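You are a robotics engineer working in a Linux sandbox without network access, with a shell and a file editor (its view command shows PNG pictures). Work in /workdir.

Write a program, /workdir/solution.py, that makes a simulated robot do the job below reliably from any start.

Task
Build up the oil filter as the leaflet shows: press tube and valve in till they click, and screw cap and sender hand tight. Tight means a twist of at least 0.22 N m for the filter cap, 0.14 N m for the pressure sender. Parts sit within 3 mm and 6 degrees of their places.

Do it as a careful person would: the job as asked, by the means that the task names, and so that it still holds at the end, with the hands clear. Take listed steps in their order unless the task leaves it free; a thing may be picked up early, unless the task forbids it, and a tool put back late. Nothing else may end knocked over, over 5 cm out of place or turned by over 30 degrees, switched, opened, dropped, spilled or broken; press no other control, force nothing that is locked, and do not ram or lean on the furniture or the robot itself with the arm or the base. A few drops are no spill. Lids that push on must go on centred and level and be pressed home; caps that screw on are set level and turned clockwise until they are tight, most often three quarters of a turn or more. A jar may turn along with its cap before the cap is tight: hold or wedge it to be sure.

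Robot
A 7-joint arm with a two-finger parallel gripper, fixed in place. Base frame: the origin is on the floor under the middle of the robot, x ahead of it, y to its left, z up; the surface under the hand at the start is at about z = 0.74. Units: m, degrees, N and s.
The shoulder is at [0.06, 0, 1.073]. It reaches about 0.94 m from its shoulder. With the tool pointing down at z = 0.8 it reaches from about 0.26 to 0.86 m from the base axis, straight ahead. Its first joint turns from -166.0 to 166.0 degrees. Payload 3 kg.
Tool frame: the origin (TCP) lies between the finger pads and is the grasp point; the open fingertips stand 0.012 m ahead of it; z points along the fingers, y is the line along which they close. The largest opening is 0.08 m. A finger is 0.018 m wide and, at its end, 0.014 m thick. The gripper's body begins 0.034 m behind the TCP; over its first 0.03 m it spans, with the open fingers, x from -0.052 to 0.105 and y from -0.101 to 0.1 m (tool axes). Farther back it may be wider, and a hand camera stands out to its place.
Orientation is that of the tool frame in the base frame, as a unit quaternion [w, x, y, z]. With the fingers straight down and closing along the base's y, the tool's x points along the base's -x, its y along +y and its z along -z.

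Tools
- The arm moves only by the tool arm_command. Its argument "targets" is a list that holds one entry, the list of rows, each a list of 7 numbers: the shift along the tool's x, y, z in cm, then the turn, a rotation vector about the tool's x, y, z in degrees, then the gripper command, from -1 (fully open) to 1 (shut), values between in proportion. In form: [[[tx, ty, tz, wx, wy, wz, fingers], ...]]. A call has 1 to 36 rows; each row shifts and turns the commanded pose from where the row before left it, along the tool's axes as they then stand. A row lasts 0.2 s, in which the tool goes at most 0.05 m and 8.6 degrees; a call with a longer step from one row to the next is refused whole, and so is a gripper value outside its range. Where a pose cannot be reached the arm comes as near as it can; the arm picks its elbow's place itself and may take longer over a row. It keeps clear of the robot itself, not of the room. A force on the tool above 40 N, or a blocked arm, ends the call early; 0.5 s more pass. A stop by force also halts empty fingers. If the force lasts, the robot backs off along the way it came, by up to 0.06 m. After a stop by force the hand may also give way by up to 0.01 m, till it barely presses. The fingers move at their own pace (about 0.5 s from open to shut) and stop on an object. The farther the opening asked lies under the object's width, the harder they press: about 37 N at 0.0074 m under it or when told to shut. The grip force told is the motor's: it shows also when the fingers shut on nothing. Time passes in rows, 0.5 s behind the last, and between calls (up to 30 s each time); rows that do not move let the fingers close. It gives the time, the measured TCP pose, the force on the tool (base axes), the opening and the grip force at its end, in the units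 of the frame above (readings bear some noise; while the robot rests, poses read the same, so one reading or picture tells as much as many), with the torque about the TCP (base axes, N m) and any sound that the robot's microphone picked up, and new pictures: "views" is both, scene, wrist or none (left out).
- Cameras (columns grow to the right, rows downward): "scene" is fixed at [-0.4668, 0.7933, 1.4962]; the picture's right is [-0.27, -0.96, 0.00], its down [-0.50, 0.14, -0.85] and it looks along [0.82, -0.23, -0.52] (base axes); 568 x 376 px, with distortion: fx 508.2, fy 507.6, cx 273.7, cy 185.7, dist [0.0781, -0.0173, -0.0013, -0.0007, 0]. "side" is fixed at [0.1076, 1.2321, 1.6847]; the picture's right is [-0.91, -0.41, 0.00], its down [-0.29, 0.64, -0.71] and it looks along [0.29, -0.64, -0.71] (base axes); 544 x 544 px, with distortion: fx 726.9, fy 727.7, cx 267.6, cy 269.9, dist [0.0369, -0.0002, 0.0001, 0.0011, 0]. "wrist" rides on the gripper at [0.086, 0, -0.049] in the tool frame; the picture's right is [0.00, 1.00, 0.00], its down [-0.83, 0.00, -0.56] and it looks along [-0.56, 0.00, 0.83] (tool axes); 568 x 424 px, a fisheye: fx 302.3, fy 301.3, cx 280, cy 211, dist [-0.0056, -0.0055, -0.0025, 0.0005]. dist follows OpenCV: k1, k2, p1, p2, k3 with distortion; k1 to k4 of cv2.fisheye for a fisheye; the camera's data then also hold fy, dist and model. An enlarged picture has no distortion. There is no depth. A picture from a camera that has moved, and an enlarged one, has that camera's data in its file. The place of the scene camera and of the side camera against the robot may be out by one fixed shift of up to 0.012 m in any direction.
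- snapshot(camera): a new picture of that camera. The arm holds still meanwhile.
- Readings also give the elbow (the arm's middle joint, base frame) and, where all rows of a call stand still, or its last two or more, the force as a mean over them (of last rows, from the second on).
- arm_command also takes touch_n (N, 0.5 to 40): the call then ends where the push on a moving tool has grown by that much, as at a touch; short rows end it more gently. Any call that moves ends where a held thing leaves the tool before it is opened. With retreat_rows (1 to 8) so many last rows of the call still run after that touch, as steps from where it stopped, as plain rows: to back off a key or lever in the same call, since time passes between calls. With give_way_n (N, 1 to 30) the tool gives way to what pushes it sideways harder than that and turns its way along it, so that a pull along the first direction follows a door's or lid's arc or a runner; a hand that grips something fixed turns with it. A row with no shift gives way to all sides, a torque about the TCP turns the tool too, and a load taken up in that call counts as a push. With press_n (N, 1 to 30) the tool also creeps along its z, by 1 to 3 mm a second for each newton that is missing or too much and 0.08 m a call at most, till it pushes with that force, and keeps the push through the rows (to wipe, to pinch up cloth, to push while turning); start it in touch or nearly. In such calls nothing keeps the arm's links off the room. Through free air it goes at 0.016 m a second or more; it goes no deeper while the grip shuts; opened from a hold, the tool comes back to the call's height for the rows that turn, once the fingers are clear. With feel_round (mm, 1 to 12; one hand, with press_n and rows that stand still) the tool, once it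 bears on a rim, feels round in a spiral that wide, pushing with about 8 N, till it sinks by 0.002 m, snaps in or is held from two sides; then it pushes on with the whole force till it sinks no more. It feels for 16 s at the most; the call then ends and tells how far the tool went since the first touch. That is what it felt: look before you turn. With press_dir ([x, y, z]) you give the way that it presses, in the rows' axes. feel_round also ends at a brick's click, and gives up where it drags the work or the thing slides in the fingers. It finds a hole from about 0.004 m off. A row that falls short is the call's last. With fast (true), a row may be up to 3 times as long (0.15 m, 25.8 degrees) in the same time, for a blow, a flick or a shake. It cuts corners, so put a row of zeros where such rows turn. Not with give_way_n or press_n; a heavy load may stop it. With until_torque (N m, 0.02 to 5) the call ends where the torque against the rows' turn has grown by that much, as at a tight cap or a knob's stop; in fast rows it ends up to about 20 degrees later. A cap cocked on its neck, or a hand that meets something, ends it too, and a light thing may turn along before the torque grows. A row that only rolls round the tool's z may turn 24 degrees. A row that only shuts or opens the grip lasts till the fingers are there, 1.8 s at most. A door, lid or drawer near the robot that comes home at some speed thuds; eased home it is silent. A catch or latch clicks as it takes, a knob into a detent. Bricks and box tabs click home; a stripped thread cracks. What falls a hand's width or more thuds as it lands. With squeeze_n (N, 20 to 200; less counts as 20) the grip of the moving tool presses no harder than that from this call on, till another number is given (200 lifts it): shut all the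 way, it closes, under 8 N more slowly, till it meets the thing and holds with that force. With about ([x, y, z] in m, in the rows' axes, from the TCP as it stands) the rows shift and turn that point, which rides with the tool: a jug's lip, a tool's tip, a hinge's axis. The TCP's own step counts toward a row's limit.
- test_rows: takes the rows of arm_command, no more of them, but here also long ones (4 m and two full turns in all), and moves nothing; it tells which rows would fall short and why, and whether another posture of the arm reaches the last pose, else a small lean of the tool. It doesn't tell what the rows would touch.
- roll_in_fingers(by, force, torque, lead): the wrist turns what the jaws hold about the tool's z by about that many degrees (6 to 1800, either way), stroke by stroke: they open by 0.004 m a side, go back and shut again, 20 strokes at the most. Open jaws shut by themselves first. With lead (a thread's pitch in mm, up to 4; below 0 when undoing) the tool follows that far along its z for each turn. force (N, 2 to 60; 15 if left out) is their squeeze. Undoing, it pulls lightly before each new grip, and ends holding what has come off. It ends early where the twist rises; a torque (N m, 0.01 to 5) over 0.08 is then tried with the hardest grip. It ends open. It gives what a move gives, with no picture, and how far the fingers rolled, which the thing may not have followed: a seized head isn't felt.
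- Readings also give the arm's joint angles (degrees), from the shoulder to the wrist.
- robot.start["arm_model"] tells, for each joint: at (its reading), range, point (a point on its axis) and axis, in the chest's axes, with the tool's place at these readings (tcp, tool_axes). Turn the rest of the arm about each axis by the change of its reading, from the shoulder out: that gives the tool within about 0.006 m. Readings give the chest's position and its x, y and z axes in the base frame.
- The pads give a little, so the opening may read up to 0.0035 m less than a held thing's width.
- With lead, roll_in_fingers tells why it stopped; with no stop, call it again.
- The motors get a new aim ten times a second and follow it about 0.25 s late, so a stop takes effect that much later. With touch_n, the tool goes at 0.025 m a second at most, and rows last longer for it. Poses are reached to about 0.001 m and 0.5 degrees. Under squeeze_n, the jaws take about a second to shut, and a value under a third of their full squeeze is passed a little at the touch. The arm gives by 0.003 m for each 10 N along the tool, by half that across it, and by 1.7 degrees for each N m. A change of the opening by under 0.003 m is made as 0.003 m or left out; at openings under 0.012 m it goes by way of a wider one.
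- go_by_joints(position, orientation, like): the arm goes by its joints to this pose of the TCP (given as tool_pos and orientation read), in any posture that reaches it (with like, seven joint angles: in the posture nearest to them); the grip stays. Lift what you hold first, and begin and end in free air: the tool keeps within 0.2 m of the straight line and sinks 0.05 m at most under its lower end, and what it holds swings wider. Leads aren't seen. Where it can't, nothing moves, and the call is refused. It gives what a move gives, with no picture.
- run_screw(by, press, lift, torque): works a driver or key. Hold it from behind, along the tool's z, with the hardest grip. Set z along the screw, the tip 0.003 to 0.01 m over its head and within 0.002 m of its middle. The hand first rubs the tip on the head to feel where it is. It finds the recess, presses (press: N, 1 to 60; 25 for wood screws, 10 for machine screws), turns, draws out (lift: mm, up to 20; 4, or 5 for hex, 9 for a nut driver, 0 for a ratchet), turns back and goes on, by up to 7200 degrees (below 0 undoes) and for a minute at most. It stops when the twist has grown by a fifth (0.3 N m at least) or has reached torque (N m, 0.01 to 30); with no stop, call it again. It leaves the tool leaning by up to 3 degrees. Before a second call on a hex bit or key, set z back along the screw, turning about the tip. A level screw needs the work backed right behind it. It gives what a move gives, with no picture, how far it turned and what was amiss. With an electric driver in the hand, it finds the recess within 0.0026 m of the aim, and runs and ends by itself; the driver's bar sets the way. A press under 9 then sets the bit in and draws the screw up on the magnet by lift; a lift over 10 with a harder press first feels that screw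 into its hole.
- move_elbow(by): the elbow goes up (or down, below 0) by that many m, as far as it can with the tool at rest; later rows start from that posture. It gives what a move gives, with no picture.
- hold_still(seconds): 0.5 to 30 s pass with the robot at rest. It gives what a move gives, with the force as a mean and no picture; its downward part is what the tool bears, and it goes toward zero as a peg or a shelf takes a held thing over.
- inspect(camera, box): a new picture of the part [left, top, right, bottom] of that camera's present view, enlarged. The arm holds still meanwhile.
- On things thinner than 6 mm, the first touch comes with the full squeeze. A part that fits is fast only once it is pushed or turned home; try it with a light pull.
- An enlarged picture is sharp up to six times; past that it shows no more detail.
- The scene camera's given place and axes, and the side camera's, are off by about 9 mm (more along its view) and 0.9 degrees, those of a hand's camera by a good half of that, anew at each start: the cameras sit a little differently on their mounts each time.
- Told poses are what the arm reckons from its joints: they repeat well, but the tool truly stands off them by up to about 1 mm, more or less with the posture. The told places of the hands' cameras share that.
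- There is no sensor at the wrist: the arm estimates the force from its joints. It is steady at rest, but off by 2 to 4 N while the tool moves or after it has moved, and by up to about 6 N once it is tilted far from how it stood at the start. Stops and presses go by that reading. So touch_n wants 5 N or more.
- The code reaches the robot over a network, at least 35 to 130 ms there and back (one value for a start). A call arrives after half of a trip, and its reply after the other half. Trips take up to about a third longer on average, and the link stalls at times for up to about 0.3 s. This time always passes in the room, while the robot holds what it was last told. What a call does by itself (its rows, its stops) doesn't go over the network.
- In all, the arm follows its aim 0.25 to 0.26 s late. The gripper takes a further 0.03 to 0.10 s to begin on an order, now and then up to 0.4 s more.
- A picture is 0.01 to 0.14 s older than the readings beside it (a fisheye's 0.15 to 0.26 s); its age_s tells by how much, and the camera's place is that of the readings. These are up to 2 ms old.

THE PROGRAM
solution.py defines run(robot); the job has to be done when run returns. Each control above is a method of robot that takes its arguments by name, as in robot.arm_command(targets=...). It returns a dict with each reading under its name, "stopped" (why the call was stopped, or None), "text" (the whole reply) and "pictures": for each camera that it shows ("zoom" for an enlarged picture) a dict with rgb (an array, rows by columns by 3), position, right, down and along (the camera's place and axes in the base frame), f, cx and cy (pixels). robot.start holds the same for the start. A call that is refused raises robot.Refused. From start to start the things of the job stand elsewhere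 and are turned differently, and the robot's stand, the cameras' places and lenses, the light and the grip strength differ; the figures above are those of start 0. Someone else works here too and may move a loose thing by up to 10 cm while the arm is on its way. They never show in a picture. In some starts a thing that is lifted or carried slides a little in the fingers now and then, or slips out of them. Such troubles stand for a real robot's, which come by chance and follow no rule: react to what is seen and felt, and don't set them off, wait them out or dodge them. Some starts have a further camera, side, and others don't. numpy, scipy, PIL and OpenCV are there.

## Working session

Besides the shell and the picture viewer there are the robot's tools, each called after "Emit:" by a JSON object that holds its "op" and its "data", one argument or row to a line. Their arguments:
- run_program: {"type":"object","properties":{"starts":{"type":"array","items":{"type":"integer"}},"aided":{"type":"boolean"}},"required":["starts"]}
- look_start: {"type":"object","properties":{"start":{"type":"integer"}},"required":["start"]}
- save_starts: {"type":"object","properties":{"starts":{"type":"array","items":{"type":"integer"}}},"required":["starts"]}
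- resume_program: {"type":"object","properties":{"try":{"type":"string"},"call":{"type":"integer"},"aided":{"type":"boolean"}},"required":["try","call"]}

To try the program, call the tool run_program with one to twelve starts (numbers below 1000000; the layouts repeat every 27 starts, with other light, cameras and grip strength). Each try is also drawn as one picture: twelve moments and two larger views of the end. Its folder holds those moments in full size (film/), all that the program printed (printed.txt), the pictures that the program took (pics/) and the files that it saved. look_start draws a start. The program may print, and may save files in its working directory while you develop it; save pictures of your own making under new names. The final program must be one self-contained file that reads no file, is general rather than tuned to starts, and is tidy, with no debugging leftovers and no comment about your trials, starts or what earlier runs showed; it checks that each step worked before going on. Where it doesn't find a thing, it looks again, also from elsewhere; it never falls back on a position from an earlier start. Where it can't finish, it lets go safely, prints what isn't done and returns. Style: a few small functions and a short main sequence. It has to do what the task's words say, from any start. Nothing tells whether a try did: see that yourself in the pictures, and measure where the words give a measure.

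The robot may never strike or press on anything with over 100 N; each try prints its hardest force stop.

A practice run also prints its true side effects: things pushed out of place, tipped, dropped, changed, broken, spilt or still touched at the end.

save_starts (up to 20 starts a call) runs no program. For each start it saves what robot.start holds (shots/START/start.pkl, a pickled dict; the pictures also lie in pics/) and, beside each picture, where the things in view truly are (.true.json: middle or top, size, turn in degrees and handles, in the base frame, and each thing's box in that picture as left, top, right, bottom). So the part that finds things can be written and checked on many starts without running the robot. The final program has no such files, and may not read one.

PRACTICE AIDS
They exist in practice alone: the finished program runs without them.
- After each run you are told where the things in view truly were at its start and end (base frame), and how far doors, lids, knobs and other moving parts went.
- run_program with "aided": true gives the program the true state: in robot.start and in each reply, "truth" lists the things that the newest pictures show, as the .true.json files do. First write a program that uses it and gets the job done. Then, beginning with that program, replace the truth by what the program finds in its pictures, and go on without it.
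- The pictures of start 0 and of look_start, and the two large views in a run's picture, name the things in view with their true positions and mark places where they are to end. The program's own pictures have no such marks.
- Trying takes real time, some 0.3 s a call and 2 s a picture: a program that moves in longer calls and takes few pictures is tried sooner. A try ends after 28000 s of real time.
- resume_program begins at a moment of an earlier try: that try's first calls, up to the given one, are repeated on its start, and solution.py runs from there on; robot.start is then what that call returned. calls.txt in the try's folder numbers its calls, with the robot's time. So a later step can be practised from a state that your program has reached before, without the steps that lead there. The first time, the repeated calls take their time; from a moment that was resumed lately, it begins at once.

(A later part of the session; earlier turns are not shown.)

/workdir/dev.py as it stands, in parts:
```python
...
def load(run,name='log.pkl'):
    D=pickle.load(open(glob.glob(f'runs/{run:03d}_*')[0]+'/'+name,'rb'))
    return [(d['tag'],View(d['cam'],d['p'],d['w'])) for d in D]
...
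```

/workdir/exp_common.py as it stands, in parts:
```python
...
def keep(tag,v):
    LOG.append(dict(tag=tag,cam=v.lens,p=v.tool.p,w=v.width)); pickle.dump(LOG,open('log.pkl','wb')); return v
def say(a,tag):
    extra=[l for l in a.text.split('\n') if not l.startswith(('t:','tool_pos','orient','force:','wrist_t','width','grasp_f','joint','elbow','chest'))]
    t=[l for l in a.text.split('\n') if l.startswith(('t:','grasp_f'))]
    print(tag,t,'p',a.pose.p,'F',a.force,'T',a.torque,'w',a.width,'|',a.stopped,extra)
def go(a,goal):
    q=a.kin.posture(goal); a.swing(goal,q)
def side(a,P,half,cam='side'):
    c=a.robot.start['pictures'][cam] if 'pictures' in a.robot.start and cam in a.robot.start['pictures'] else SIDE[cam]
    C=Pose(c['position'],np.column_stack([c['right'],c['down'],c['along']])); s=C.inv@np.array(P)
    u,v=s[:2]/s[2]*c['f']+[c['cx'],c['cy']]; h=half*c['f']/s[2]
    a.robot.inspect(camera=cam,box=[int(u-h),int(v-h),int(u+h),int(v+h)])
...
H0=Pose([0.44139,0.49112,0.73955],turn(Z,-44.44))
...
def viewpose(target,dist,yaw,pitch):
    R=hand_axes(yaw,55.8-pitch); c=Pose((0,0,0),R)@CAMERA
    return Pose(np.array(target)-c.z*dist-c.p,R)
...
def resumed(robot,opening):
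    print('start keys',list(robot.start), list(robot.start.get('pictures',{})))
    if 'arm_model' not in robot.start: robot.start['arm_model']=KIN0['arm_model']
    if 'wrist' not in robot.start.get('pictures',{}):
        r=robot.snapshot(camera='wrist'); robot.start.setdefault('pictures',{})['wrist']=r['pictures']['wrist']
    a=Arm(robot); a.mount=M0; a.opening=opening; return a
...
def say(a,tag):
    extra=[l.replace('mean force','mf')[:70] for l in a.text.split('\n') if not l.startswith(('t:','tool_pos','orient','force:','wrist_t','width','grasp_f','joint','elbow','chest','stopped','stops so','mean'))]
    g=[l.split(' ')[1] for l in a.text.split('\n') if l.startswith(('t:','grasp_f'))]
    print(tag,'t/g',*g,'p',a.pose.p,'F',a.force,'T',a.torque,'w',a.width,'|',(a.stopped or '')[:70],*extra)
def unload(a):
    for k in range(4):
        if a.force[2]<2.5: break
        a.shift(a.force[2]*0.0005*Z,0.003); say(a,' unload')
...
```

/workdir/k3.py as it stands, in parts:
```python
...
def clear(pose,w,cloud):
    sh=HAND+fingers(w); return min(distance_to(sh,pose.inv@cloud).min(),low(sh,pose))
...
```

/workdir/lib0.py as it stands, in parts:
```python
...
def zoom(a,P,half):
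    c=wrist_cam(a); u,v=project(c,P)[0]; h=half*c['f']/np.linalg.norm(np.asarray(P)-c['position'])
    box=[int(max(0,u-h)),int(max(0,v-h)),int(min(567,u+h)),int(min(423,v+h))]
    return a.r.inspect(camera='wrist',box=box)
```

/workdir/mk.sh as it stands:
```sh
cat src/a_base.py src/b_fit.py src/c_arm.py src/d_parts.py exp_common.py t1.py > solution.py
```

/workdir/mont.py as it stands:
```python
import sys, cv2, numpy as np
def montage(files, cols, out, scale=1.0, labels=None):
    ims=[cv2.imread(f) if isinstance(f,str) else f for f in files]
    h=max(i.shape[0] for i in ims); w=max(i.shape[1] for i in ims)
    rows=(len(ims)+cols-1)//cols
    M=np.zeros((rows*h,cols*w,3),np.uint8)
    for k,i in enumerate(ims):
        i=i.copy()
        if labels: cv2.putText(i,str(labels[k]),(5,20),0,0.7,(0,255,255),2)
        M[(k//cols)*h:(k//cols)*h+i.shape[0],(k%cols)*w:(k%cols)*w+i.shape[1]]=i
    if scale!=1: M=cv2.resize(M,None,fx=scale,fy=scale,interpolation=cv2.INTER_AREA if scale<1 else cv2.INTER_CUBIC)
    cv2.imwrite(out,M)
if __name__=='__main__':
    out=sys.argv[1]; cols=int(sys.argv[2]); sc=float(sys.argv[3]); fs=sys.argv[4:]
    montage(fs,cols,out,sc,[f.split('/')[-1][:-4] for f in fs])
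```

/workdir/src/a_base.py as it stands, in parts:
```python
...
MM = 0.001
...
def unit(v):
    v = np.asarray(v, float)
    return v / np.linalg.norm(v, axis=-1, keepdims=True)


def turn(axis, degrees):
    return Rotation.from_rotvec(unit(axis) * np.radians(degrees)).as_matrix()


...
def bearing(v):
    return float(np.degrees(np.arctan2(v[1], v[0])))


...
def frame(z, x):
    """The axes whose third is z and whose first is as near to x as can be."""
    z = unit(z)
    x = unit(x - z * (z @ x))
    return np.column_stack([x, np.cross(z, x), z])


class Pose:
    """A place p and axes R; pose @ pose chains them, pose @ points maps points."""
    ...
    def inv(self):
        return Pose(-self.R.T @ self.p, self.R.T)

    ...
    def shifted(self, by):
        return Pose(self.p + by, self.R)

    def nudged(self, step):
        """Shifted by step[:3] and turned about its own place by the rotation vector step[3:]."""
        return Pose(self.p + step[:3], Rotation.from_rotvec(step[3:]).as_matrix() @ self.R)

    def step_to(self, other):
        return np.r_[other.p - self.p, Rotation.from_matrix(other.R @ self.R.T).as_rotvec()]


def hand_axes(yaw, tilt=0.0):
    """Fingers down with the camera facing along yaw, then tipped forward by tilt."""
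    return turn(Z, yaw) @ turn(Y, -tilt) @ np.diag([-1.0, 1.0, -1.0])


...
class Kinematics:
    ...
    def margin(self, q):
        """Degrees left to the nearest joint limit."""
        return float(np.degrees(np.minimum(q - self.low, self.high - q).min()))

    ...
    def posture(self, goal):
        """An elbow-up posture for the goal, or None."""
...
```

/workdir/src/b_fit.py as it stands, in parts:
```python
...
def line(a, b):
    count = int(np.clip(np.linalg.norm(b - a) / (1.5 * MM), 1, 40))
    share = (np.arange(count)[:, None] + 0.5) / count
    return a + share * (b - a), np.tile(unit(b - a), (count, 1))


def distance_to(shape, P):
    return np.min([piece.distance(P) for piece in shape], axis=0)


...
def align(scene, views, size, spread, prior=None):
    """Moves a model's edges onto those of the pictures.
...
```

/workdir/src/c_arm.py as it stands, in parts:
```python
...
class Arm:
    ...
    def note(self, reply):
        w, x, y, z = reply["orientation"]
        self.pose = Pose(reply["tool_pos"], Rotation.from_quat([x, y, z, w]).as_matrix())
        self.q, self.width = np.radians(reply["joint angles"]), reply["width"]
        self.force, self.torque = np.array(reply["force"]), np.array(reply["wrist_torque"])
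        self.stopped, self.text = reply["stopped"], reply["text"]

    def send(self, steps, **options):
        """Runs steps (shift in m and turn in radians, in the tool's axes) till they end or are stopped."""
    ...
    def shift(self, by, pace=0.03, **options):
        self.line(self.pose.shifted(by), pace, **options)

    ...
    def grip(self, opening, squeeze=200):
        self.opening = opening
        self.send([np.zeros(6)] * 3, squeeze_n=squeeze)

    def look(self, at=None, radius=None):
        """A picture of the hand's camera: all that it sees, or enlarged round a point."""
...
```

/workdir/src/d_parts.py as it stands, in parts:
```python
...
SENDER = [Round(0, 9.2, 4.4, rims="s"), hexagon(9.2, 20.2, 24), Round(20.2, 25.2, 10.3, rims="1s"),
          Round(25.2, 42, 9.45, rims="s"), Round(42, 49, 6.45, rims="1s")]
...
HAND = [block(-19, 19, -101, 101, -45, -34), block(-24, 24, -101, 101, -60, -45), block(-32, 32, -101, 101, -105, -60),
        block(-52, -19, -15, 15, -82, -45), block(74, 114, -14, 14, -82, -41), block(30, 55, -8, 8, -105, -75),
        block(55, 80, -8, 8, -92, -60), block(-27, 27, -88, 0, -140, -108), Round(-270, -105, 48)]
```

```bash
cd /workdir && cut -c1-150 runs/020*/printed.txt | head -40
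```

```text
start keys ['stopped', 'text', 't', 'tool_pos', 'orientation', 'force', 'wrist_torque', 'width', 'grasp_force', 'joint angles', 'elbow', 'chest positi
[  47.9   19.7    4.5  109.4   -2.1   51.  -146.7]
at t/g 201.8 0.0 p [0.4426 0.4917 0.8573] F [ 1.1 -0.6  0.5] T [-0.01  0.14 -0.05] w 0.0799 | 
grip t/g 204.7 36.3 p [0.4425 0.4916 0.8572] F [ 1.3 -0.8  0.6] T [-0.01  0.15 -0.03] w 0.0659 | 
turn t/g 206.2 36.4 p [0.4425 0.4912 0.8568] F [ 0.  -1.1  5.4] T [-0.31  0.11 -0.19] w 0.0659 | 
       ([0.442, 0.491, 0.84], -105.0, 0) q7 -104.0
turn t/g 208.2 36.5 p [0.4421 0.4909 0.8564] F [-0.9 -5.   6.3] T [-0.03  0.17 -0.12] w 0.0659 | 
       ([0.442, 0.491, 0.839], -150.0, 0) q7 -63.0
turn t/g 209.8 36.1 p [0.4415 0.4908 0.856 ] F [-2.6 -3.4  5.9] T [-0.08  0.25 -0.05] w 0.0659 | 
       ([0.442, 0.491, 0.839], 165.0, 0) q7 -21.0
turn t/g 211.5 36.6 p [0.4411 0.4912 0.8556] F [-2.1 -3.9  4.8] T [-0.11  0.22 -0.1 ] w 0.0659 | 
       ([0.442, 0.491, 0.838], 120.0, 0) q7 20.0
turn t/g 213.1 36.3 p [0.4413 0.4918 0.8554] F [-1.9 -2.   4.8] T [-0.17  0.19 -0.13] w 0.0659 | 
       ([0.442, 0.491, 0.838], 75.0, 0) q7 61.0
turn t/g 215.1 36.6 p [0.4417 0.4922 0.855 ] F [-2.5 -2.3  6.9] T [-0.14  0.2  -0.06] w 0.0659 | 
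       ([0.442, 0.491, 0.838], 30.0, 0) q7 102.0
at t/g 220.7 0.0 p [0.4412 0.492  0.8526] F [ 2.3 -0.1 -0.5] T [-0.1   0.11 -0.12] w 0.0799 | 
grip t/g 223.7 36.3 p [0.4414 0.4915 0.8526] F [ 1.9  0.1 -0.4] T [-0.09  0.13 -0.14] w 0.0659 | 
turn t/g 225.7 36.2 p [0.4415 0.4917 0.8522] F [ 1.5 -0.2  5.9] T [-0.5   0.42 -0.22] w 0.0659 | 
       ([0.442, 0.491, 0.837], -15.0, 0) q7 -100.0
turn t/g 227.7 36.2 p [0.4417 0.4917 0.8519] F [-0.9 -0.4  6. ] T [-0.15  0.36 -0.09] w 0.0659 | 
       ([0.442, 0.491, 0.837], -60.0, 0) q7 -59.0
turn t/g 229.3 36.4 p [0.4419 0.4916 0.8515] F [-0.4 -1.1  7.5] T [-0.17  0.17 -0.07] w 0.0659 | 
       ([0.442, 0.491, 0.837], -105.0, 0) q7 -18.0
turn t/g 230.9 36.0 p [0.4421 0.4915 0.8512] F [ 2.5 -1.9  6.6] T [-0.15  0.3  -0.12] w 0.0659 | 
       ([0.442, 0.491, 0.836], -150.0, 0) q7 23.0
turn t/g 233.0 36.6 p [0.4421 0.4913 0.8508] F [ 3.5 -2.5  5.5] T [-0.08  0.33  0.05] w 0.0659 | 
       ([0.442, 0.491, 0.836], 165.0, 0) q7 65.0
turn t/g 234.6 36.5 p [0.4421 0.4912 0.8503] F [-0.4 -2.6  6.9] T [-0.36  0.2  -0.18] w 0.0659 | 
       ([0.442, 0.491, 0.835], 120.0, 0) q7 106.0
at t/g 240.1 0.0 p [0.4409 0.4916 0.8489] F [-0.1  2.3  5.3] T [-0.06  0.06 -0.16] w 0.0799 | 
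grip t/g 243.0 36.3 p [0.4412 0.4912 0.8489] F [0.4 2.2 3.9] T [-0.1   0.12 -0.16] w 0.0664 | 
turn t/g 244.6 36.6 p [0.4412 0.4917 0.8485] F [-0.4  1.2  5.2] T [0.   0.21 0.  ] w 0.0664 | 
       ([0.442, 0.491, 0.836], -140.0, 0) q7 -97.0
turn t/g 246.2 36.5 p [0.4416 0.492  0.848 ] F [1.8 4.9 5.1] T [-0.02  0.2  -0.14] w 0.0664 | 
       ([0.442, 0.491, 0.836], 175.0, 0) q7 -56.0
turn t/g 247.8 37.4 p [0.442  0.492  0.8477] F [2.  4.4 6.7] T [-0.13  0.02 -0.09] w 0.0664 | 
       ([0.442, 0.491, 0.836], 130.0, 0) q7 -15.0
turn t/g 249.4 37.1 p [0.4423 0.4918 0.8473] F [2.4 4.8 6.9] T [-0.14  0.18 -0.05] w 0.0664 | 
       ([0.442, 0.491, 0.835], 85.0, 0) q7 26.0
```

```bash
cd /workdir && cat > t1.py <<'EOF'
def capz(a):
    r=a.robot.snapshot(camera='side')
    for t in r['truth']:
        if t['name']=='filter cap': return t['centre'],t['yaw'],t['tilt']
def run(robot):
    a=resumed(robot,0.08)
    top=H0.p+np.array([0.0003,0,0.054+0.064])
    P=Pose(top,hand_axes(230))
    go(a,P.shifted(0.1*Z)); print(np.degrees(a.q))
    z=P.p[2]
    for stroke in range(8):
        a.line(Pose([*P.p[:2],z],P.R),0.01,touch_n=10)
        a.grip(0,20); a.grip(0,200); say(a,'grip')
        a.send([np.r_[0,0,0,0,0,np.radians(15)]]*18,press_n=5,until_torque=0.3); say(a,'turn'); print('      ',capz(a),'q7',np.degrees(a.q[6]).round())
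        if a.stopped: break
        z=a.pose.p[2]+0.0007
        a.grip(0.08); a.shift(0.005*Z)
        a.send([np.r_[0,0,0,0,0,np.radians(-22.5)]]*12)
    print(a.text)
    a.robot.hold_still(seconds=1)
    for k in range(12):
        if a.q[6]>np.radians(112): break
        a.send([np.r_[0,0,0,0,0,np.radians(1)]]*2+[np.zeros(6)]*3); say(a,'creep'); print('      ',capz(a),'q7',np.degrees(a.q[6]).round(1))
EOF
sh mk.sh
```

```text
(no output)
```

Emit:
{"op": "resume_program", "data": {
  "try": "019_start0",
  "call": 155,
  "aided": true
}}

```text
start 0: the program ran to its end; ended at 284 s after 64 calls; force stops 0; side effects: filter cap is still touched; picture: runs/021_start0/film.png
truly, at the start (base frame, m): filter element middle [0.585, 0.54, 0.771], turned 90.0 degrees; sealing ring middle [0.565, 0.363, 0.766], turned -43.0 degrees; centre tube middle [0.615, 0.452, 0.783], turned -43.0 degrees; bypass valve middle [0.365, 0.392, 0.751], turned -59.0 degrees; filter cap middle [0.366, 0.674, 0.773], turned -95.0 degrees; pressure sender middle [0.635, 0.239, 0.751], turned -2.0 degrees; slim relay middle [0.159, 0.716, 0.763], turned -45.0 degrees; cube relay middle [0.122, 0.753, 0.763], turned -45.0 degrees; cube relay middle [0.199, 0.756, 0.763], turned -45.0 degrees
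truly, at the end (base frame, m): sealing ring middle [0.442, 0.492, 0.782], turned -46.0 degrees; filter cap middle [0.442, 0.491, 0.831], turned -65.0 degrees; pressure sender middle [0.635, 0.239, 0.751], turned -2.0 degrees; parts board middle [0.592, 0.392, 0.752], turned -43.0 degrees; leaflet middle [0.685, 0.706, 0.873], turned -45.0 degrees; cube relay middle [0.199, 0.756, 0.763], turned -45.0 degrees; slim relay middle [0.159, 0.716, 0.763], turned -45.0 degrees; fuse puller middle [0.238, 0.795, 0.765], turned -45.0 degrees; relay carrier middle [0.18, 0.774, 0.748], turned -45.0 degrees; slim relay middle [0.162, 0.793, 0.763], turned -45.0 degrees; cube relay middle [0.122, 0.753, 0.763], turned -45.0 degrees; cube relay middle [0.202, 0.832, 0.763], turned -45.0 degrees
 0.4917 0.8508] F [ 3.8  4.4 -0.1] T [-0.08  0.1  -0.14] w 0.0659 | stopped in row 2: the torque grew by the amount asked; the commanded p
       ([0.442, 0.491, 0.831], -52.0, 0) q7 -160.0
t: 263.0
tool_pos: [0.4421, 0.4917, 0.8508]
orientation: [-0.001, 0.914, 0.406, 0.003]
force: [3.8, 4.4, -0.1]
wrist_torque: [-0.08, 0.1, -0.14]
width: 0.0659
grasp_force: 34.0
joint angles: [24.0, 34.1, 29.5, 110.5, -24.7, 41.3, -159.9]
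elbow: [0.2603, 0.1331, 1.2939]
joints allow a turn about the tool's z of: [330.0, -70.0]
chest position: [-0.0, 0.0001, 1.0729]
chest axes: [[1.0, 0.0001, -0.0002], [-0.0001, 1.0, 0.0], [0.0002, 0.0, 1.0]]
stopped in row 2: the torque grew by the amount asked; the commanded pose is now the measured one
creep t/g 266.2 34.6 p [0.4421 0.4917 0.8508] F [ 4.4  3.5 -0.3] T [-0.2  -0.29 -0.16] w 0.0659 | 
       ([0.442, 0.491, 0.831], -55.0, 0) q7 -158.0
creep t/g 267.8 34.5 p [0.4421 0.4917 0.8508] F [ 4.3  3.5 -0.2] T [-0.48 -0.02 -0.08] w 0.0659 | 
       ([0.442, 0.491, 0.831], -56.0, 0) q7 -156.5
creep t/g 269.4 34.5 p [0.4421 0.4917 0.8508] F [ 5.   3.2 -0.3] T [-0.35  0.05 -0.09] w 0.0659 | 
       ([0.442, 0.491, 0.831], -58.0, 0) q7 -154.4
creep t/g 271.0 34.1 p [0.4421 0.4917 0.8507] F [5.1 2.3 0.1] T [-0.47 -0.08 -0.07] w 0.0659 | 
       ([0.442, 0.491, 0.831], -60.0, 0) q7 -152.6
creep t/g 272.6 34.5 p [0.4421 0.4917 0.8507] F [5.3 1.9 0.4] T [0.32 0.48 0.29] w 0.0659 | 
       ([0.442, 0.491, 0.831], -62.0, 0) q7 -151.4
creep t/g 274.2 34.3 p [0.4421 0.4916 0.8508] F [4.4 1.6 0.6] T [0.16 0.27 0.73] w 0.0659 | 
       ([0.442, 0.491, 0.831], -63.0, 0) q7 -150.0
creep t/g 275.9 34.3 p [0.4416 0.4913 0.8508] F [3.9 1.2 1. ] T [0.23 0.35 0.93] w 0.0659 | 
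       ([0.442, 0.491, 0.831], -64.0, 0) q7 -148.6
creep t/g 277.5 34.6 p [0.4414 0.4909 0.851 ] F [1.8 2.6 0.7] T [-0.04 -0.13  1.07] w 0.0659 | 
       ([0.442, 0.491, 0.831], -64.0, 0) q7 -147.4
creep t/g 279.1 34.0 p [0.4413 0.4909 0.8509] F [ 1.5 -0.7  0.5] T [0.04 0.05 1.4 ] w 0.0659 | 
       ([0.442, 0.491, 0.831], -65.0, 0) q7 -146.2
creep t/g 280.7 34.8 p [0.4414 0.491  0.8509] F [ 1.8 -1.   1.2] T [0.16 0.23 0.98] w 0.0662 | 
       ([0.442, 0.491, 0.831], -65.0, 0) q7 -143.5
creep t/g 282.4 36.0 p [0.4414 0.491  0.8509] F [ 1.1 -0.7  0.9] T [-0.02  0.09  0.84] w 0.0664 | 
       ([0.442, 0.491, 0.831], -65.0, 0) q7 -141.7
creep t/g 284.0 36.2 p [0.4414 0.491  0.8509] F [ 1.4 -0.7  1.3] T [0.23 0.3  0.69] w 0.0664 | 
       ([0.442, 0.491, 0.831], -65.0, 0) q7 -139.7
```

```bash
cd /workdir && cut -c1-220 runs/021*/printed.txt | head -32
```

```text
start keys ['stopped', 'text', 't', 'tool_pos', 'orientation', 'force', 'wrist_torque', 'width', 'grasp_force', 'joint angles', 'elbow', 'chest position', 'chest axes', '3.02 times; it has an f, cx and cy of its own', 't
[  46.9   19.8    5.6  109.5   -2.5   50.9 -176.2]
grip t/g 205.3 36.5 p [0.4415 0.4911 0.8576] F [ 0.9 -0.8  0.5] T [ 0.04  0.18 -0.16] w 0.0664 | 
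turn t/g 211.9 35.7 p [0.4421 0.4914 0.8553] F [ 3.3 -1.5  4. ] T [-0.05  0.14 -0.09] w 0.0664 | 
       ([0.442, 0.491, 0.838], 30.0, 0) q7 74.0
grip t/g 221.4 36.3 p [0.4419 0.4916 0.8561] F [2.1 0.4 0.3] T [-0.09  0.18 -0.08] w 0.0664 | 
turn t/g 225.5 36.1 p [0.4419 0.4916 0.8537] F [ 0.7 -1.1  5.5] T [-0.14  0.3  -0.13] w 0.0664 | 
       ([0.442, 0.491, 0.835], 120.0, 0) q7 77.0
grip t/g 234.7 36.3 p [0.4409 0.4906 0.8545] F [ 1.5  0.6 -0.6] T [ 0.02  0.18 -0.06] w 0.0664 | 
turn t/g 239.2 36.5 p [0.4424 0.4906 0.8522] F [ 4.4 -0.8  6.1] T [-0.37  0.16 -0.11] w 0.0664 | 
       ([0.442, 0.491, 0.833], -150.0, 0) q7 80.0
grip t/g 248.4 36.3 p [0.4416 0.491  0.853 ] F [2.2 0.4 0.4] T [ 0.07  0.18 -0.14] w 0.0664 | 
turn t/g 253.0 36.0 p [0.4421 0.4912 0.8509] F [ 3.2 -0.5  6.6] T [-0.74  0.6  -0.11] w 0.0664 | 
       ([0.442, 0.491, 0.831], -61.0, 0) q7 82.0
grip t/g 262.2 35.7 p [0.4412 0.4905 0.851 ] F [ 0.1  1.3 -0.4] T [-0.62 -0.56 -0.33] w 0.0662 | 
turn t/g 263.0 34.0 p [0.4421 0.4917 0.8508] F [ 3.8  4.4 -0.1] T [-0.08  0.1  -0.14] w 0.0659 | stopped in row 2: the torque grew by the amount asked; the commanded p
       ([0.442, 0.491, 0.831], -52.0, 0) q7 -160.0
t: 263.0
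tool_pos: [0.4421, 0.4917, 0.8508]
orientation: [-0.001, 0.914, 0.406, 0.003]
force: [3.8, 4.4, -0.1]
wrist_torque: [-0.08, 0.1, -0.14]
width: 0.0659
grasp_force: 34.0
joint angles: [24.0, 34.1, 29.5, 110.5, -24.7, 41.3, -159.9]
elbow: [0.2603, 0.1331, 1.2939]
joints allow a turn about the tool's z of: [330.0, -70.0]
chest position: [-0.0, 0.0001, 1.0729]
chest axes: [[1.0, 0.0001, -0.0002], [-0.0001, 1.0, 0.0], [0.0002, 0.0, 1.0]]
stopped in row 2: the torque grew by the amount asked; the commanded pose is now the measured one
creep t/g 266.2 34.6 p [0.4421 0.4917 0.8508] F [ 4.4  3.5 -0.3] T [-0.2  -0.29 -0.16] w 0.0659 | 
       ([0.442, 0.491, 0.831], -55.0, 0) q7 -158.0
```

```bash
cd /workdir && tail -n 36 runs/021_start0/calls.txt | head -14 && cat > t1.py <<'EOF'
def capz(a):
    r=a.robot.snapshot(camera='side')
    for t in r['truth']:
        if t['name']=='filter cap': return t['centre'],t['yaw'],t['tilt']
def run(robot):
    a=resumed(robot,0.08)
    def st(tag): say(a,tag); print('      ',capz(a),'hand yaw',round(bearing(-a.pose.R[:,0]),1))
    st('start')
    a.grip(0,20); st('grip20'); a.grip(0,200); st('grip')
    a.send([np.r_[0,0,0,0,0,np.radians(15)]]*4,press_n=5,until_torque=0.3); st('fast')
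    a.send([np.r_[0,0,0,0,0,np.radians(2)]]*15,until_torque=0.3); st('slow')
    a.send([np.r_[0,0,0,0,0,np.radians(0.7)]]*20,until_torque=0.4); st('slower')
    a.grip(0.08); st('open')
    a.grip(0,20); st('grip20'); a.grip(0,200); st('grip')
    a.note(a.robot.roll_in_fingers(by=60,force=30,torque=0.5,lead=3)); st('roll')
    # knob
    a.grip(0.08); a.shift(0.03*Z); c=capz(a)
    a.line(Pose([*a.pose.p[:2],0.8313+0.0465-0.002],hand_axes(c[1]+240))); a.grip(0,20); a.grip(0,200); st('knob')
    for k in range(10):
        a.send([np.r_[0,0,0,0,0,np.radians(1.5)]]*2+[np.zeros(6)]*3); st('creep')
EOF
sh mk.sh
```

```text
184 248.4 s arm_command
185 253.0 s arm_command
186 253.0 s snapshot
187 254.8 s arm_command
188 255.6 s arm_command
189 258.5 s arm_command
190 259.3 s arm_command
191 261.0 s arm_command
192 262.2 s arm_command
193 263.0 s arm_command
194 263.1 s snapshot
195 264.6 s hold_still
196 266.2 s arm_command
197 266.2 s snapshot
```

Emit:
{"op": "resume_program", "data": {
  "try": "021_start0",
  "call": 190,
  "aided": true
}}

```text
start 0: the program ran to its end; ended at 307 s after 47 calls; force stops 0; side effects: filter cap is still touched; picture: runs/022_start0/film.png
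truly, at the start (base frame, m): filter element middle [0.585, 0.54, 0.771], turned 90.0 degrees; sealing ring middle [0.565, 0.363, 0.766], turned -43.0 degrees; centre tube middle [0.615, 0.452, 0.783], turned -43.0 degrees; bypass valve middle [0.365, 0.392, 0.751], turned -59.0 degrees; filter cap middle [0.366, 0.674, 0.773], turned -95.0 degrees; pressure sender middle [0.635, 0.239, 0.751], turned -2.0 degrees; slim relay middle [0.159, 0.716, 0.763], turned -45.0 degrees; cube relay middle [0.122, 0.753, 0.763], turned -45.0 degrees; cube relay middle [0.199, 0.756, 0.763], turned -45.0 degrees
truly, at the end (base frame, m): sealing ring middle [0.442, 0.492, 0.782], turned -46.0 degrees; filter cap middle [0.442, 0.491, 0.831], turned -65.0 degrees; pressure sender middle [0.635, 0.239, 0.751], turned -2.0 degrees; parts board middle [0.592, 0.392, 0.752], turned -43.0 degrees; leaflet middle [0.685, 0.706, 0.873], turned -45.0 degrees; cube relay middle [0.199, 0.756, 0.763], turned -45.0 degrees; slim relay middle [0.159, 0.716, 0.763], turned -45.0 degrees; fuse puller middle [0.238, 0.795, 0.765], turned -45.0 degrees; relay carrier middle [0.18, 0.774, 0.748], turned -45.0 degrees; slim relay middle [0.162, 0.793, 0.763], turned -45.0 degrees; cube relay middle [0.122, 0.753, 0.763], turned -45.0 degrees; cube relay middle [0.202, 0.832, 0.763], turned -45.0 degrees
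 stopped in row 4: the torque grew by the amount asked; the commanded p
       ([0.442, 0.491, 0.831], -63.0, 0) hand yaw -144.0
open t/g 267.9 0.0 p [0.4417 0.4913 0.8507] F [1.6 0.5 0.7] T [-0.05  0.16 -0.08] w 0.0799 | 
       ([0.442, 0.491, 0.831], -63.0, 0) hand yaw -144.0
grip20 t/g 269.9 19.1 p [0.4417 0.4914 0.8508] F [ 1.7 -0.5  0.8] T [0.43 0.54 0.18] w 0.0659 | 
       ([0.442, 0.491, 0.831], -63.0, 0) hand yaw -144.0
grip t/g 271.2 36.4 p [0.4417 0.4914 0.8507] F [1.3 1.9 0.8] T [-0.83 -0.45 -0.44] w 0.0659 | 
       ([0.442, 0.491, 0.831], -63.0, 0) hand yaw -143.9
roll t/g 282.0 0.0 p [0.442  0.4916 0.851 ] F [0.9 0.  1.2] T [ 0.01 -0.01 -0.16] w 0.0799 | the twist at the wrist rose to the torque asked for fingers rolled: 0.0 strokes: 2
       ([0.442, 0.491, 0.831], -64.0, 0) hand yaw -144.5
knob t/g 290.5 36.3 p [0.4414 0.4913 0.8762] F [ 2.8 -0.2  1. ] T [0.12 0.46 0.06] w 0.0267 | 
       ([0.442, 0.491, 0.831], -64.0, 0) hand yaw 176.1
creep t/g 292.1 36.5 p [0.4413 0.4913 0.8762] F [-1.1 -0.5  0.9] T [ 0.29 -0.14  0.87] w 0.0267 | 
       ([0.442, 0.491, 0.831], -64.0, 0) hand yaw 174.8
creep t/g 293.7 37.2 p [0.4418 0.4913 0.8762] F [ 2.  -0.5  2.1] T [-0.36  0.37  0.79] w 0.0273 | 
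       ([0.442, 0.491, 0.831], -64.0, 0) hand yaw 171.7
creep t/g 295.4 37.2 p [0.4416 0.4913 0.8762] F [1.1 0.6 0.4] T [ 0.25 -0.16  0.62] w 0.0281 | 
       ([0.442, 0.491, 0.831], -64.0, 0) hand yaw 168.5
creep t/g 297.0 36.9 p [0.4415 0.4914 0.8763] F [1.1 0.2 0.7] T [ 0.28 -0.15  0.57] w 0.0286 | 
       ([0.442, 0.491, 0.831], -64.0, 0) hand yaw 165.4
creep t/g 298.6 36.9 p [0.4415 0.4914 0.8763] F [1.3 0.3 0.6] T [ 0.19 -0.13  0.66] w 0.0292 | 
       ([0.442, 0.491, 0.831], -64.0, 0) hand yaw 162.5
creep t/g 300.2 36.8 p [0.4416 0.4914 0.8763] F [1.6 0.3 0.6] T [ 0.01 -0.05  0.48] w 0.0294 | 
       ([0.442, 0.491, 0.831], -65.0, 0) hand yaw 159.3
creep t/g 301.8 37.0 p [0.4415 0.4915 0.8763] F [0.2 0.2 0.5] T [ 0.12 -0.11  0.38] w 0.03 | 
       ([0.442, 0.491, 0.831], -65.0, 0) hand yaw 156.0
creep t/g 303.4 36.6 p [0.4416 0.4915 0.8763] F [-1.7  0.3  0.5] T [ 0.15 -0.15  0.26] w 0.0302 | 
       ([0.442, 0.491, 0.831], -65.0, 0) hand yaw 153.0
creep t/g 305.1 37.0 p [0.4419 0.4913 0.8763] F [2.2 0.2 0.8] T [-0.36  0.36  0.25] w 0.0302 | 
       ([0.442, 0.491, 0.831], -65.0, 0) hand yaw 149.9
creep t/g 306.7 37.2 p [0.4417 0.4914 0.8763] F [ 1.3 -0.6  1. ] T [-0.39  0.32  0.3 ] w 0.0305 | 
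       ([0.442, 0.491, 0.831], -65.0, 0) hand yaw 147.0
```

```bash
cd /workdir && cut -c1-200 runs/022*/printed.txt | head -12
```

```text
start keys ['stopped', 'text', 't', 'tool_pos', 'orientation', 'force', 'wrist_torque', 'width', 'grasp_force', 'joint angles', 'elbow', "joints allow a turn about the tool's z of", 'chest position', 
start t/g 259.3 0.0 p [0.4414 0.491  0.8507] F [ 1.2  1.  -0.6] T [-0.11  0.01 -0.09] w 0.0799 | 
       ([0.442, 0.491, 0.831], -61.0, 0) hand yaw -130.5
grip20 t/g 261.2 18.6 p [0.4412 0.4906 0.8509] F [ 1.1  0.6 -0.3] T [-0.31 -0.26 -0.27] w 0.0667 | 
       ([0.442, 0.491, 0.831], -61.0, 0) hand yaw -130.5
grip t/g 262.4 36.3 p [0.4412 0.4906 0.8509] F [ 1.2  0.8 -0.3] T [-0.22 -0.06 -0.14] w 0.0664 | 
       ([0.442, 0.491, 0.831], -61.0, 0) hand yaw -130.5
fast t/g 263.3 34.4 p [0.4417 0.4913 0.8508] F [ 3.7  4.2 -0.8] T [-0.16  0.31  0.02] w 0.0659 | stopped in row 2: the torque grew by the amount asked; the commanded p
       ([0.442, 0.491, 0.831], -54.0, 0) hand yaw -134.6
slow t/g 265.2 34.5 p [0.4417 0.4913 0.8508] F [1.6 0.7 1.5] T [-0.28  0.28 -0.27] w 0.0659 | stopped in row 7: the torque grew by the amount asked; the commanded p
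       ([0.442, 0.491, 0.831], -63.0, 0) hand yaw -143.9
slower t/g 266.5 34.3 p [0.4417 0.4913 0.8508] F [1.2 1.8 0.7] T [-0.79 -0.41 -0.47] w 0.0659 | stopped in row 4: the torque grew by the amount asked; the commanded p
```

```bash
cd /workdir && grep -n roll runs/022_start0/calls.txt; cat > t1.py <<'EOF'
def tr(a,n='pressure sender'):
    r=a.robot.snapshot(camera='side')
    for t in r['truth']:
        if t['name']==n: return t['centre'],t['yaw'],t['tilt']
def fit_held(a,shape,guess,view):
    def scene(x): return shape,guess.nudged(x*[.003,.003,.003,.05,.05,.15]),a.mount
    x,s=align(scene,[view],6,0.002); p=scene(x)[1]
    print('  fit',round(s,2),guess.step_to(p)*[1e3,1e3,1e3,57.3,57.3,57.3]); return p
def run(robot):
    a=resumed(robot,0.08)
    a.shift(0.12*Z)
    ax=unit([-0.02,-0.99,-0.11]); S=Pose([0.63541,0.26357,0.75382],frame(ax,Z))
    G=Pose(35*MM*Z+5.5*MM*X,hand_axes(0,-80))
    P=S@G; a.grip(0.036)
    go(a,P.shifted(0.2*Z)); a.line(P.shifted(0.05*Z)); keep('pre',a.look(S@(0.025*Z),0.04))
    a.line(P,0.01,touch_n=8); say(a,'at')
    a.grip(0,20); say(a,'grip20'); keep('grip',a.look(S@(0.025*Z),0.04))
    a.grip(0,200); say(a,'grip200')
    a.shift(0.2*Z); say(a,'lift'); print(tr(a))
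    v=keep('held',a.look(a.pose.p,0.04))
    h=fit_held(a,SENDER,a.pose@G.inv@Pose(R=turn(Z,30)),v)
    B=H0@np.array([0.08,0,0.0337])+[0.0003,0,0]
    T=Pose(B,turn(Z,280))@G
    go(a,T.shifted(0.16*Z)); a.line(T.shifted(0.006*Z),0.02); say(a,'hover'); print(tr(a)); v=keep('hover',a.look(a.pose.p-0.015*Z,0.045)); h=fit_held(a,SENDER,a.pose@G.inv@Pose(R=turn(Z,30)),v)
    print('tip-boss',(h.p-B)*1e3,h.z); side(a,B+0.02*Z,0.06,'side')
    a.shift(-0.016*Z,0.002,touch_n=7); say(a,'touch'); print(tr(a)); side(a,B+0.02*Z,0.06,'side')
    a.send([np.zeros(6)]*5,press_n=6,press_dir=(a.pose.R.T@-Z).tolist()); say(a,'press'); print(tr(a))
    unload(a)
    a.grip(0.032); say(a,'open'); print(tr(a)); keep('open',a.look(a.pose.p-0.015*Z,0.045))
    a.shift(0.15*Z,0.02); say(a,'up'); print(tr(a))
    go(a,viewpose(B+0.02*Z,0.25,60,45)); keep('on',a.look(B+0.02*Z,0.05))
EOF
sh mk.sh
```

```text
209:209 282.0 s roll_in_fingers
```

Emit:
{"op": "resume_program", "data": {
  "try": "022_start0",
  "call": 209,
  "aided": true
}}

```text
start 0: the program ran to its end; ended at 316 s after 31 calls; force stops 0; side effects: none; picture: runs/023_start0/film.png
truly, at the start (base frame, m): filter element middle [0.585, 0.54, 0.771], turned 90.0 degrees; sealing ring middle [0.565, 0.363, 0.766], turned -43.0 degrees; centre tube middle [0.615, 0.452, 0.783], turned -43.0 degrees; bypass valve middle [0.365, 0.392, 0.751], turned -59.0 degrees; filter cap middle [0.366, 0.674, 0.773], turned -95.0 degrees; pressure sender middle [0.635, 0.239, 0.751], turned -2.0 degrees; slim relay middle [0.159, 0.716, 0.763], turned -45.0 degrees; cube relay middle [0.122, 0.753, 0.763], turned -45.0 degrees; cube relay middle [0.199, 0.756, 0.763], turned -45.0 degrees
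truly, at the end (base frame, m): sealing ring middle [0.442, 0.492, 0.782], turned -45.0 degrees; filter cap middle [0.442, 0.491, 0.831], turned -64.0 degrees; pressure sender middle [0.499, 0.435, 0.796], turned -169.0 degrees; parts board middle [0.592, 0.392, 0.752], turned -43.0 degrees; leaflet middle [0.685, 0.706, 0.873], turned -45.0 degrees
start keys ['stopped', 'text', 't', 'tool_pos', 'orientation', 'force', 'mean force', 'wrist_torque', 'width', 'grasp_force', 'joint angles', 'elbow', 'chest position', 'chest axes', 'fingers rolled', 'strokes', 'truth', 'pictures', 'arm_model'] []
at t/g 291.9 0.2 p [0.6341 0.2283 0.755 ] F [1.4 0.6 0.1] T [-0.16  0.14 -0.03] w 0.0365 | 
grip20 t/g 293.9 17.7 p [0.6341 0.2282 0.7551] F [1.4 0.5 0.2] T [-0.17  0.15 -0.03] w 0.0181 | 
grip200 t/g 295.1 37.4 p [0.6341 0.2282 0.7551] F [1.3 0.5 0.2] T [-0.16  0.15 -0.02] w 0.0178 | 
lift t/g 297.1 37.5 p [0.6336 0.2277 0.9545] F [ 2.4  1.1 -0.5] T [-0.14  0.   -0.06] w 0.0178 | 
([0.634, 0.24, 0.951], -1.0, 95)
  fit 0.9 [-0.1406  1.8623 -0.8274 -1.1667 -0.5655  0.528 ]
hover t/g 304.7 37.1 p [0.4999 0.4289 0.8134] F [ 2.7 -0.2 -1.4] T [ 0.16 -0.07  0.26] w 0.0178 | 
([0.499, 0.434, 0.802], -170.0, 1)
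  fit 0.92 [-0.4397  0.8358 -1.4481  1.1308  0.1401  1.7739]
tip-boss [-0.2269  0.0457  3.6999] [ 0.0014 -0.0196  0.9998]
touch t/g 306.6 36.8 p [0.4993 0.4297 0.8081] F [ 2.8 -0.1 -1.1] T [0.17 0.01 0.22] w 0.0175 | stopped in row 5: the force on the tool changed by as much as was aske
([0.499, 0.435, 0.796], -169.0, 0)
press t/g 308.3 36.8 p [0.4994 0.4296 0.8081] F [-0.8 -1.5  4.4] T [0.13 0.07 0.22] w 0.0175 | 
([0.499, 0.435, 0.796], -169.0, 0)
 unload t/g 309.1 37.1 p [0.4993 0.4297 0.8081] F [ 2.6 -0.2 -0.9] T [0.17 0.02 0.21] w 0.0175 | 
open t/g 310.4 0.1 p [0.5004 0.4292 0.8078] F [ 2.6 -0.5 -1.3] T [0.14 0.01 0.19] w 0.0316 | 
([0.499, 0.435, 0.796], -169.0, 0)
up t/g 312.7 0.1 p [0.5003 0.4289 0.9583] F [4.  0.7 0.5] T [-0.02 -0.1   0.28] w 0.0316 | 
([0.499, 0.435, 0.796], -169.0, 0)
```

```bash
cd /workdir && python -c "
exec(open('dev.py').read())
L=load(23); 
ims=[v.rgb[::-1,::-1,::-1].copy() for t,v in L]+[cv2.imread(f) for f in sorted(glob.glob('runs/023*/pics/*zoom.png')) if 'side' in open(f[:-3]+'json').read() or json.load(open(f[:-3]+'json'))['position'][2]>1.5]
montage(ims,4,'v/a.png',0.7,[t for t,v in L]+['side']*4)
"
```

```text
(no output)
```

View /workdir/v/a.png

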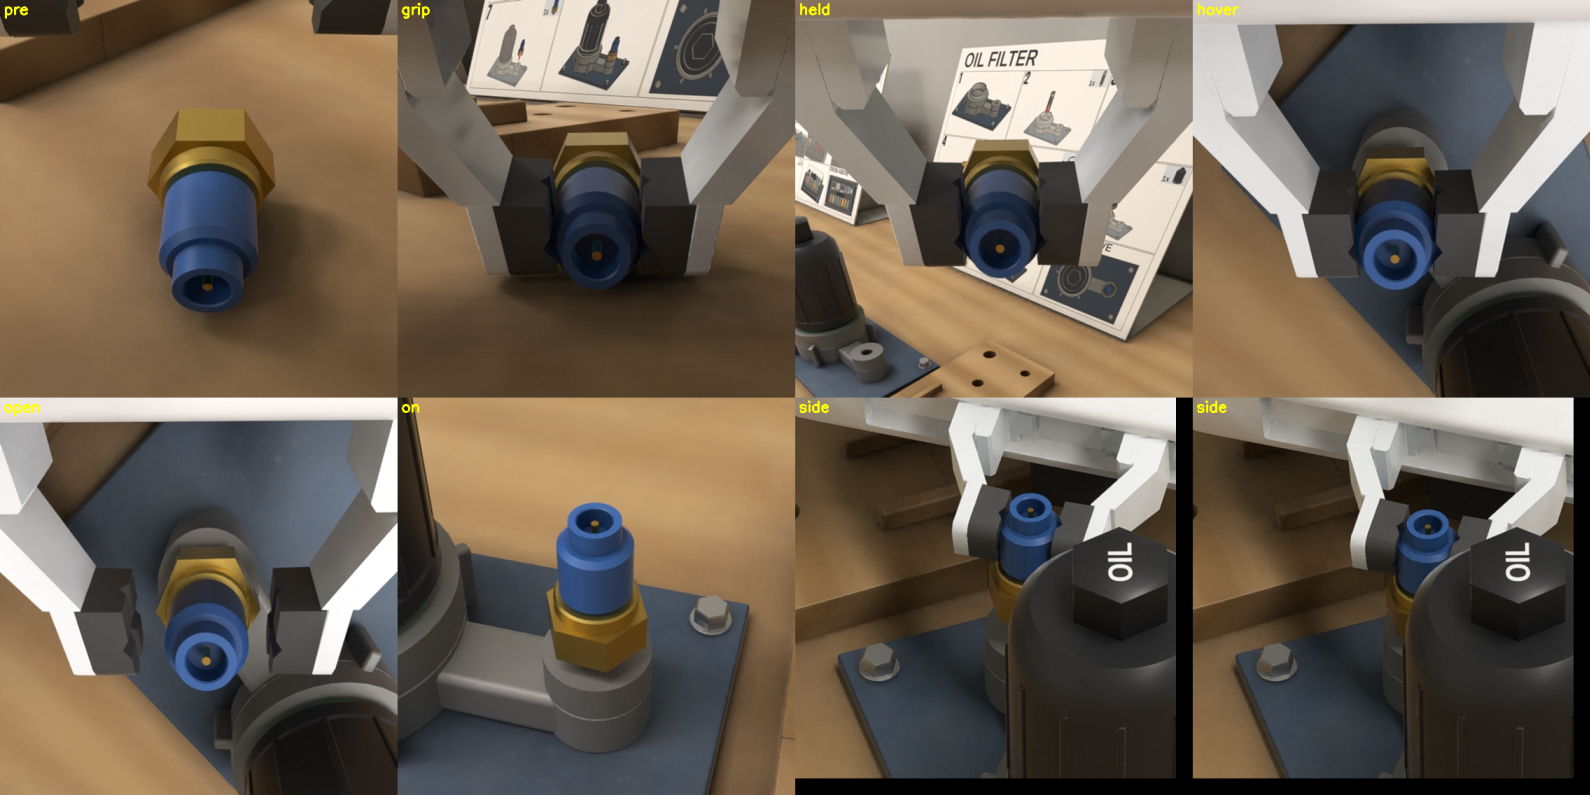

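```bash
cd /workdir && cat > k4.py <<'EOF'
exec(open('k3.py').read().split("print('cap')")[0])
CS=H0.shifted(0.045*Z)
asm=np.vstack([asm,CS@SK['c']]); SS=Pose(H0@np.array([0.08,0,0.0245]))
hy=bearing(H0.R[:,0])
for h,tau in ((40,0),(44,0),(38,15),(38,25),(38,30),(38,-20),(38,-30),(38,-40),(36,-50),(20,-30),(22,-45)):
    G=Pose(h*MM*Z,hand_axes(0,tau)); row=[]
    for yaw in range(-180,180,15):
        P=Pose(SS.p,turn(Z,hy+yaw))@G; q=kin.posture(P); c=clear(P,0.03,asm)*1e3
        own=distance_to(HAND,P.inv@(SS@SK['s'])).min()*1e3
        if q is not None and c>3: row.append('%d:%d/%d'%(yaw,kin.margin(q),c))
    print(h,tau,'own %d'%own,*row)
EOF
python k4.py
```

```text
0.06623649597167969 {'h': 6601, 'b': 4444, 't': 604, 'e': 1754, 'v': 449, 'c': 3556, 's': 594, 'r': 436}
40 0 own 24
44 0 own 28
38 15 own 21 -180:63/11 -165:61/8 -150:60/7 -135:59/12 135:52/12 150:58/7 165:61/8
38 25 own 21 -180:61/14 -165:59/14 -150:57/14 -135:55/14 -120:49/5 120:35/5 135:46/14 150:57/14 165:61/14
38 30 own 21 -180:60/13 -165:58/13 -150:55/13 -135:52/13 -120:49/8 120:29/8 135:45/13 150:58/13 165:62/13
38 -20 own 21 -45:27/14 -30:33/5 30:59/5 45:57/14
38 -30 own 21 -60:28/8 -45:43/13 -30:50/13 -15:57/7 0:60/7 15:58/7 30:55/13 45:52/13 60:50/8
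38 -40 own 21 -60:16/12 -45:52/13 -30:59/13 -15:61/13 0:58/13 15:54/13 30:50/13 45:46/13 60:42/12
36 -50 own 20 -60:2/12 -45:57/12 -30:60/12 -15:58/12 0:54/12 15:49/12 30:44/12 45:37/12 60:30/12
20 -30 own 5
22 -45 own 10
```

```bash
cd /workdir && tail -n 1 runs/023_start0/calls.txt; cat > t1.py <<'EOF'
def tr(a,n='pressure sender'):
    r=a.robot.snapshot(camera='side')
    for t in r['truth']:
        if t['name']==n: return t['centre'],t['yaw'],t['tilt']
def run(robot):
    a=resumed(robot,0.032)
    def st(tag): say(a,tag); print('      ',tr(a),'hand yaw',round(bearing(a.pose.R[:,1])-90,1))
    B=H0@np.array([0.08,0,0.0319])+[0.0003,0,0]; hy=bearing(H0.R[:,0])
    G=Pose(37*MM*Z,hand_axes(0,-35))
    P=Pose(B,turn(Z,hy+55))@G
    go(a,P.shifted(0.12*Z)); a.line(P,0.02); st('at')
    for k in range(24):
        a.grip(0,20); a.grip(0,200); t0=a.torque[2]
        a.line(Pose(a.pose.p,turn(Z,-110)@a.pose.R),spin=6,press_n=4,press_dir=(a.pose.R.T@-Z).tolist(),until_torque=0.2); st('turn %.2f'%t0)
        if a.stopped: break
        a.grip(0.028)
        a.line(Pose([*P.p[:2],a.pose.p[2]],P.R),spin=8)
    for k in range(14):
        a.send([np.r_[0,0,0,a.pose.R.T@Z*np.radians(-1)]]*2+[np.zeros(6)]*3); st('creep')
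EOF
sh mk.sh
```

```text
240 315.7 s inspect
```

Emit:
{"op": "resume_program", "data": {
  "try": "023_start0",
  "call": 240,
  "aided": true
}}

```text
start 0: the program ran to its end; ended at 460 s after 90 calls; force stops 1, the hardest at 42 N; side effects: filter sender is still touched; picture: runs/024_start0/film.png
truly, at the start (base frame, m): filter element middle [0.585, 0.54, 0.771], turned 90.0 degrees; sealing ring middle [0.565, 0.363, 0.766], turned -43.0 degrees; centre tube middle [0.615, 0.452, 0.783], turned -43.0 degrees; bypass valve middle [0.365, 0.392, 0.751], turned -59.0 degrees; filter cap middle [0.366, 0.674, 0.773], turned -95.0 degrees; pressure sender middle [0.635, 0.239, 0.751], turned -2.0 degrees; slim relay middle [0.159, 0.716, 0.763], turned -45.0 degrees; cube relay middle [0.122, 0.753, 0.763], turned -45.0 degrees; cube relay middle [0.199, 0.756, 0.763], turned -45.0 degrees
truly, at the end (base frame, m): sealing ring middle [0.442, 0.492, 0.782], turned -45.0 degrees; filter cap middle [0.442, 0.491, 0.831], turned -64.0 degrees; pressure sender middle [0.499, 0.435, 0.791], turned -137.0 degrees; parts board middle [0.592, 0.392, 0.752], turned -43.0 degrees; leaflet middle [0.685, 0.706, 0.873], turned -45.0 degrees; cube relay middle [0.199, 0.756, 0.763], turned -45.0 degrees; slim relay middle [0.159, 0.716, 0.763], turned -45.0 degrees
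0.32  0.27 -0.04] w 0.0205 | 
       ([0.499, 0.435, 0.791], -92.0, 0) hand yaw -99.7
turn 0.05 t/g 436.9 36.6 p [0.5014 0.4278 0.8043] F [ 0.7 -1.7  4.1] T [-0.2  -0.06  0.05] w 0.0181 | stopped in row 15: the force on the tool passed its limit at 42 N (the
       ([0.499, 0.435, 0.791], -109.0, 0) hand yaw -67.1
creep t/g 438.5 37.1 p [0.5012 0.4278 0.8043] F [-0.3 -2.8  5. ] T [0.01 0.05 0.02] w 0.0181 | 
       ([0.499, 0.435, 0.791], -111.0, 0) hand yaw -69.1
creep t/g 440.1 37.1 p [0.5009 0.4277 0.8043] F [-2.7 -3.   4.7] T [-0.02  0.13  0.1 ] w 0.0181 | 
       ([0.499, 0.435, 0.791], -113.0, 0) hand yaw -71.0
creep t/g 441.8 37.2 p [0.5007 0.4274 0.8042] F [-2.3 -2.5  5. ] T [-0.09  0.14  0.09] w 0.0181 | 
       ([0.499, 0.435, 0.791], -115.0, 0) hand yaw -72.7
creep t/g 443.4 36.8 p [0.5004 0.4273 0.8042] F [-1.6 -2.7  4.9] T [-0.2   0.21  0.1 ] w 0.0181 | 
       ([0.499, 0.435, 0.791], -117.0, 0) hand yaw -74.7
creep t/g 445.0 36.5 p [0.5002 0.4273 0.8042] F [-3.4 -5.9  5.2] T [-0.21  0.21  0.07] w 0.0181 | 
       ([0.499, 0.435, 0.791], -119.0, 0) hand yaw -76.5
creep t/g 446.6 37.4 p [0.5    0.4273 0.8042] F [-6.  -5.7  5.7] T [-0.19  0.2  -0.03] w 0.0181 | 
       ([0.499, 0.435, 0.791], -121.0, 0) hand yaw -78.7
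creep t/g 448.2 37.2 p [0.4997 0.4272 0.8042] F [-5.9 -5.4  6.2] T [-0.17  0.12  0.06] w 0.0181 | 
       ([0.499, 0.435, 0.791], -123.0, 0) hand yaw -80.8
creep t/g 449.8 37.4 p [0.4995 0.4272 0.8042] F [-5.8 -6.2  5.8] T [-0.14  0.14  0.05] w 0.0181 | 
       ([0.499, 0.435, 0.791], -125.0, 0) hand yaw -82.8
creep t/g 451.4 37.2 p [0.4992 0.4272 0.8043] F [-5.3 -5.9  5.4] T [-0.23  0.16  0.05] w 0.0181 | 
       ([0.499, 0.435, 0.791], -127.0, 0) hand yaw -84.4
creep t/g 453.1 37.2 p [0.4988 0.4271 0.8042] F [-5.5 -4.9  5.8] T [-0.38  0.13  0.03] w 0.0181 | 
       ([0.499, 0.435, 0.791], -129.0, 0) hand yaw -86.9
creep t/g 454.7 36.8 p [0.4985 0.427  0.8042] F [-7.8 -6.5  4.9] T [-0.15  0.08  0.08] w 0.0181 | 
       ([0.499, 0.435, 0.791], -131.0, 0) hand yaw -88.8
creep t/g 456.3 37.1 p [0.4982 0.427  0.8042] F [-7.8 -6.7  4.4] T [-0.21  0.08  0.13] w 0.0181 | 
       ([0.499, 0.435, 0.791], -133.0, 0) hand yaw -90.8
creep t/g 457.9 36.7 p [0.4981 0.4272 0.8041] F [-8.6 -6.4  6.4] T [-0.31  0.07  0.19] w 0.0181 | 
       ([0.499, 0.435, 0.791], -135.0, 0) hand yaw -92.9
creep t/g 459.5 36.8 p [0.4979 0.4272 0.8041] F [-10.7  -6.5   7.4] T [-0.21  0.06  0.1 ] w 0.0181 | 
       ([0.499, 0.435, 0.791], -137.0, 0) hand yaw -94.8
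```

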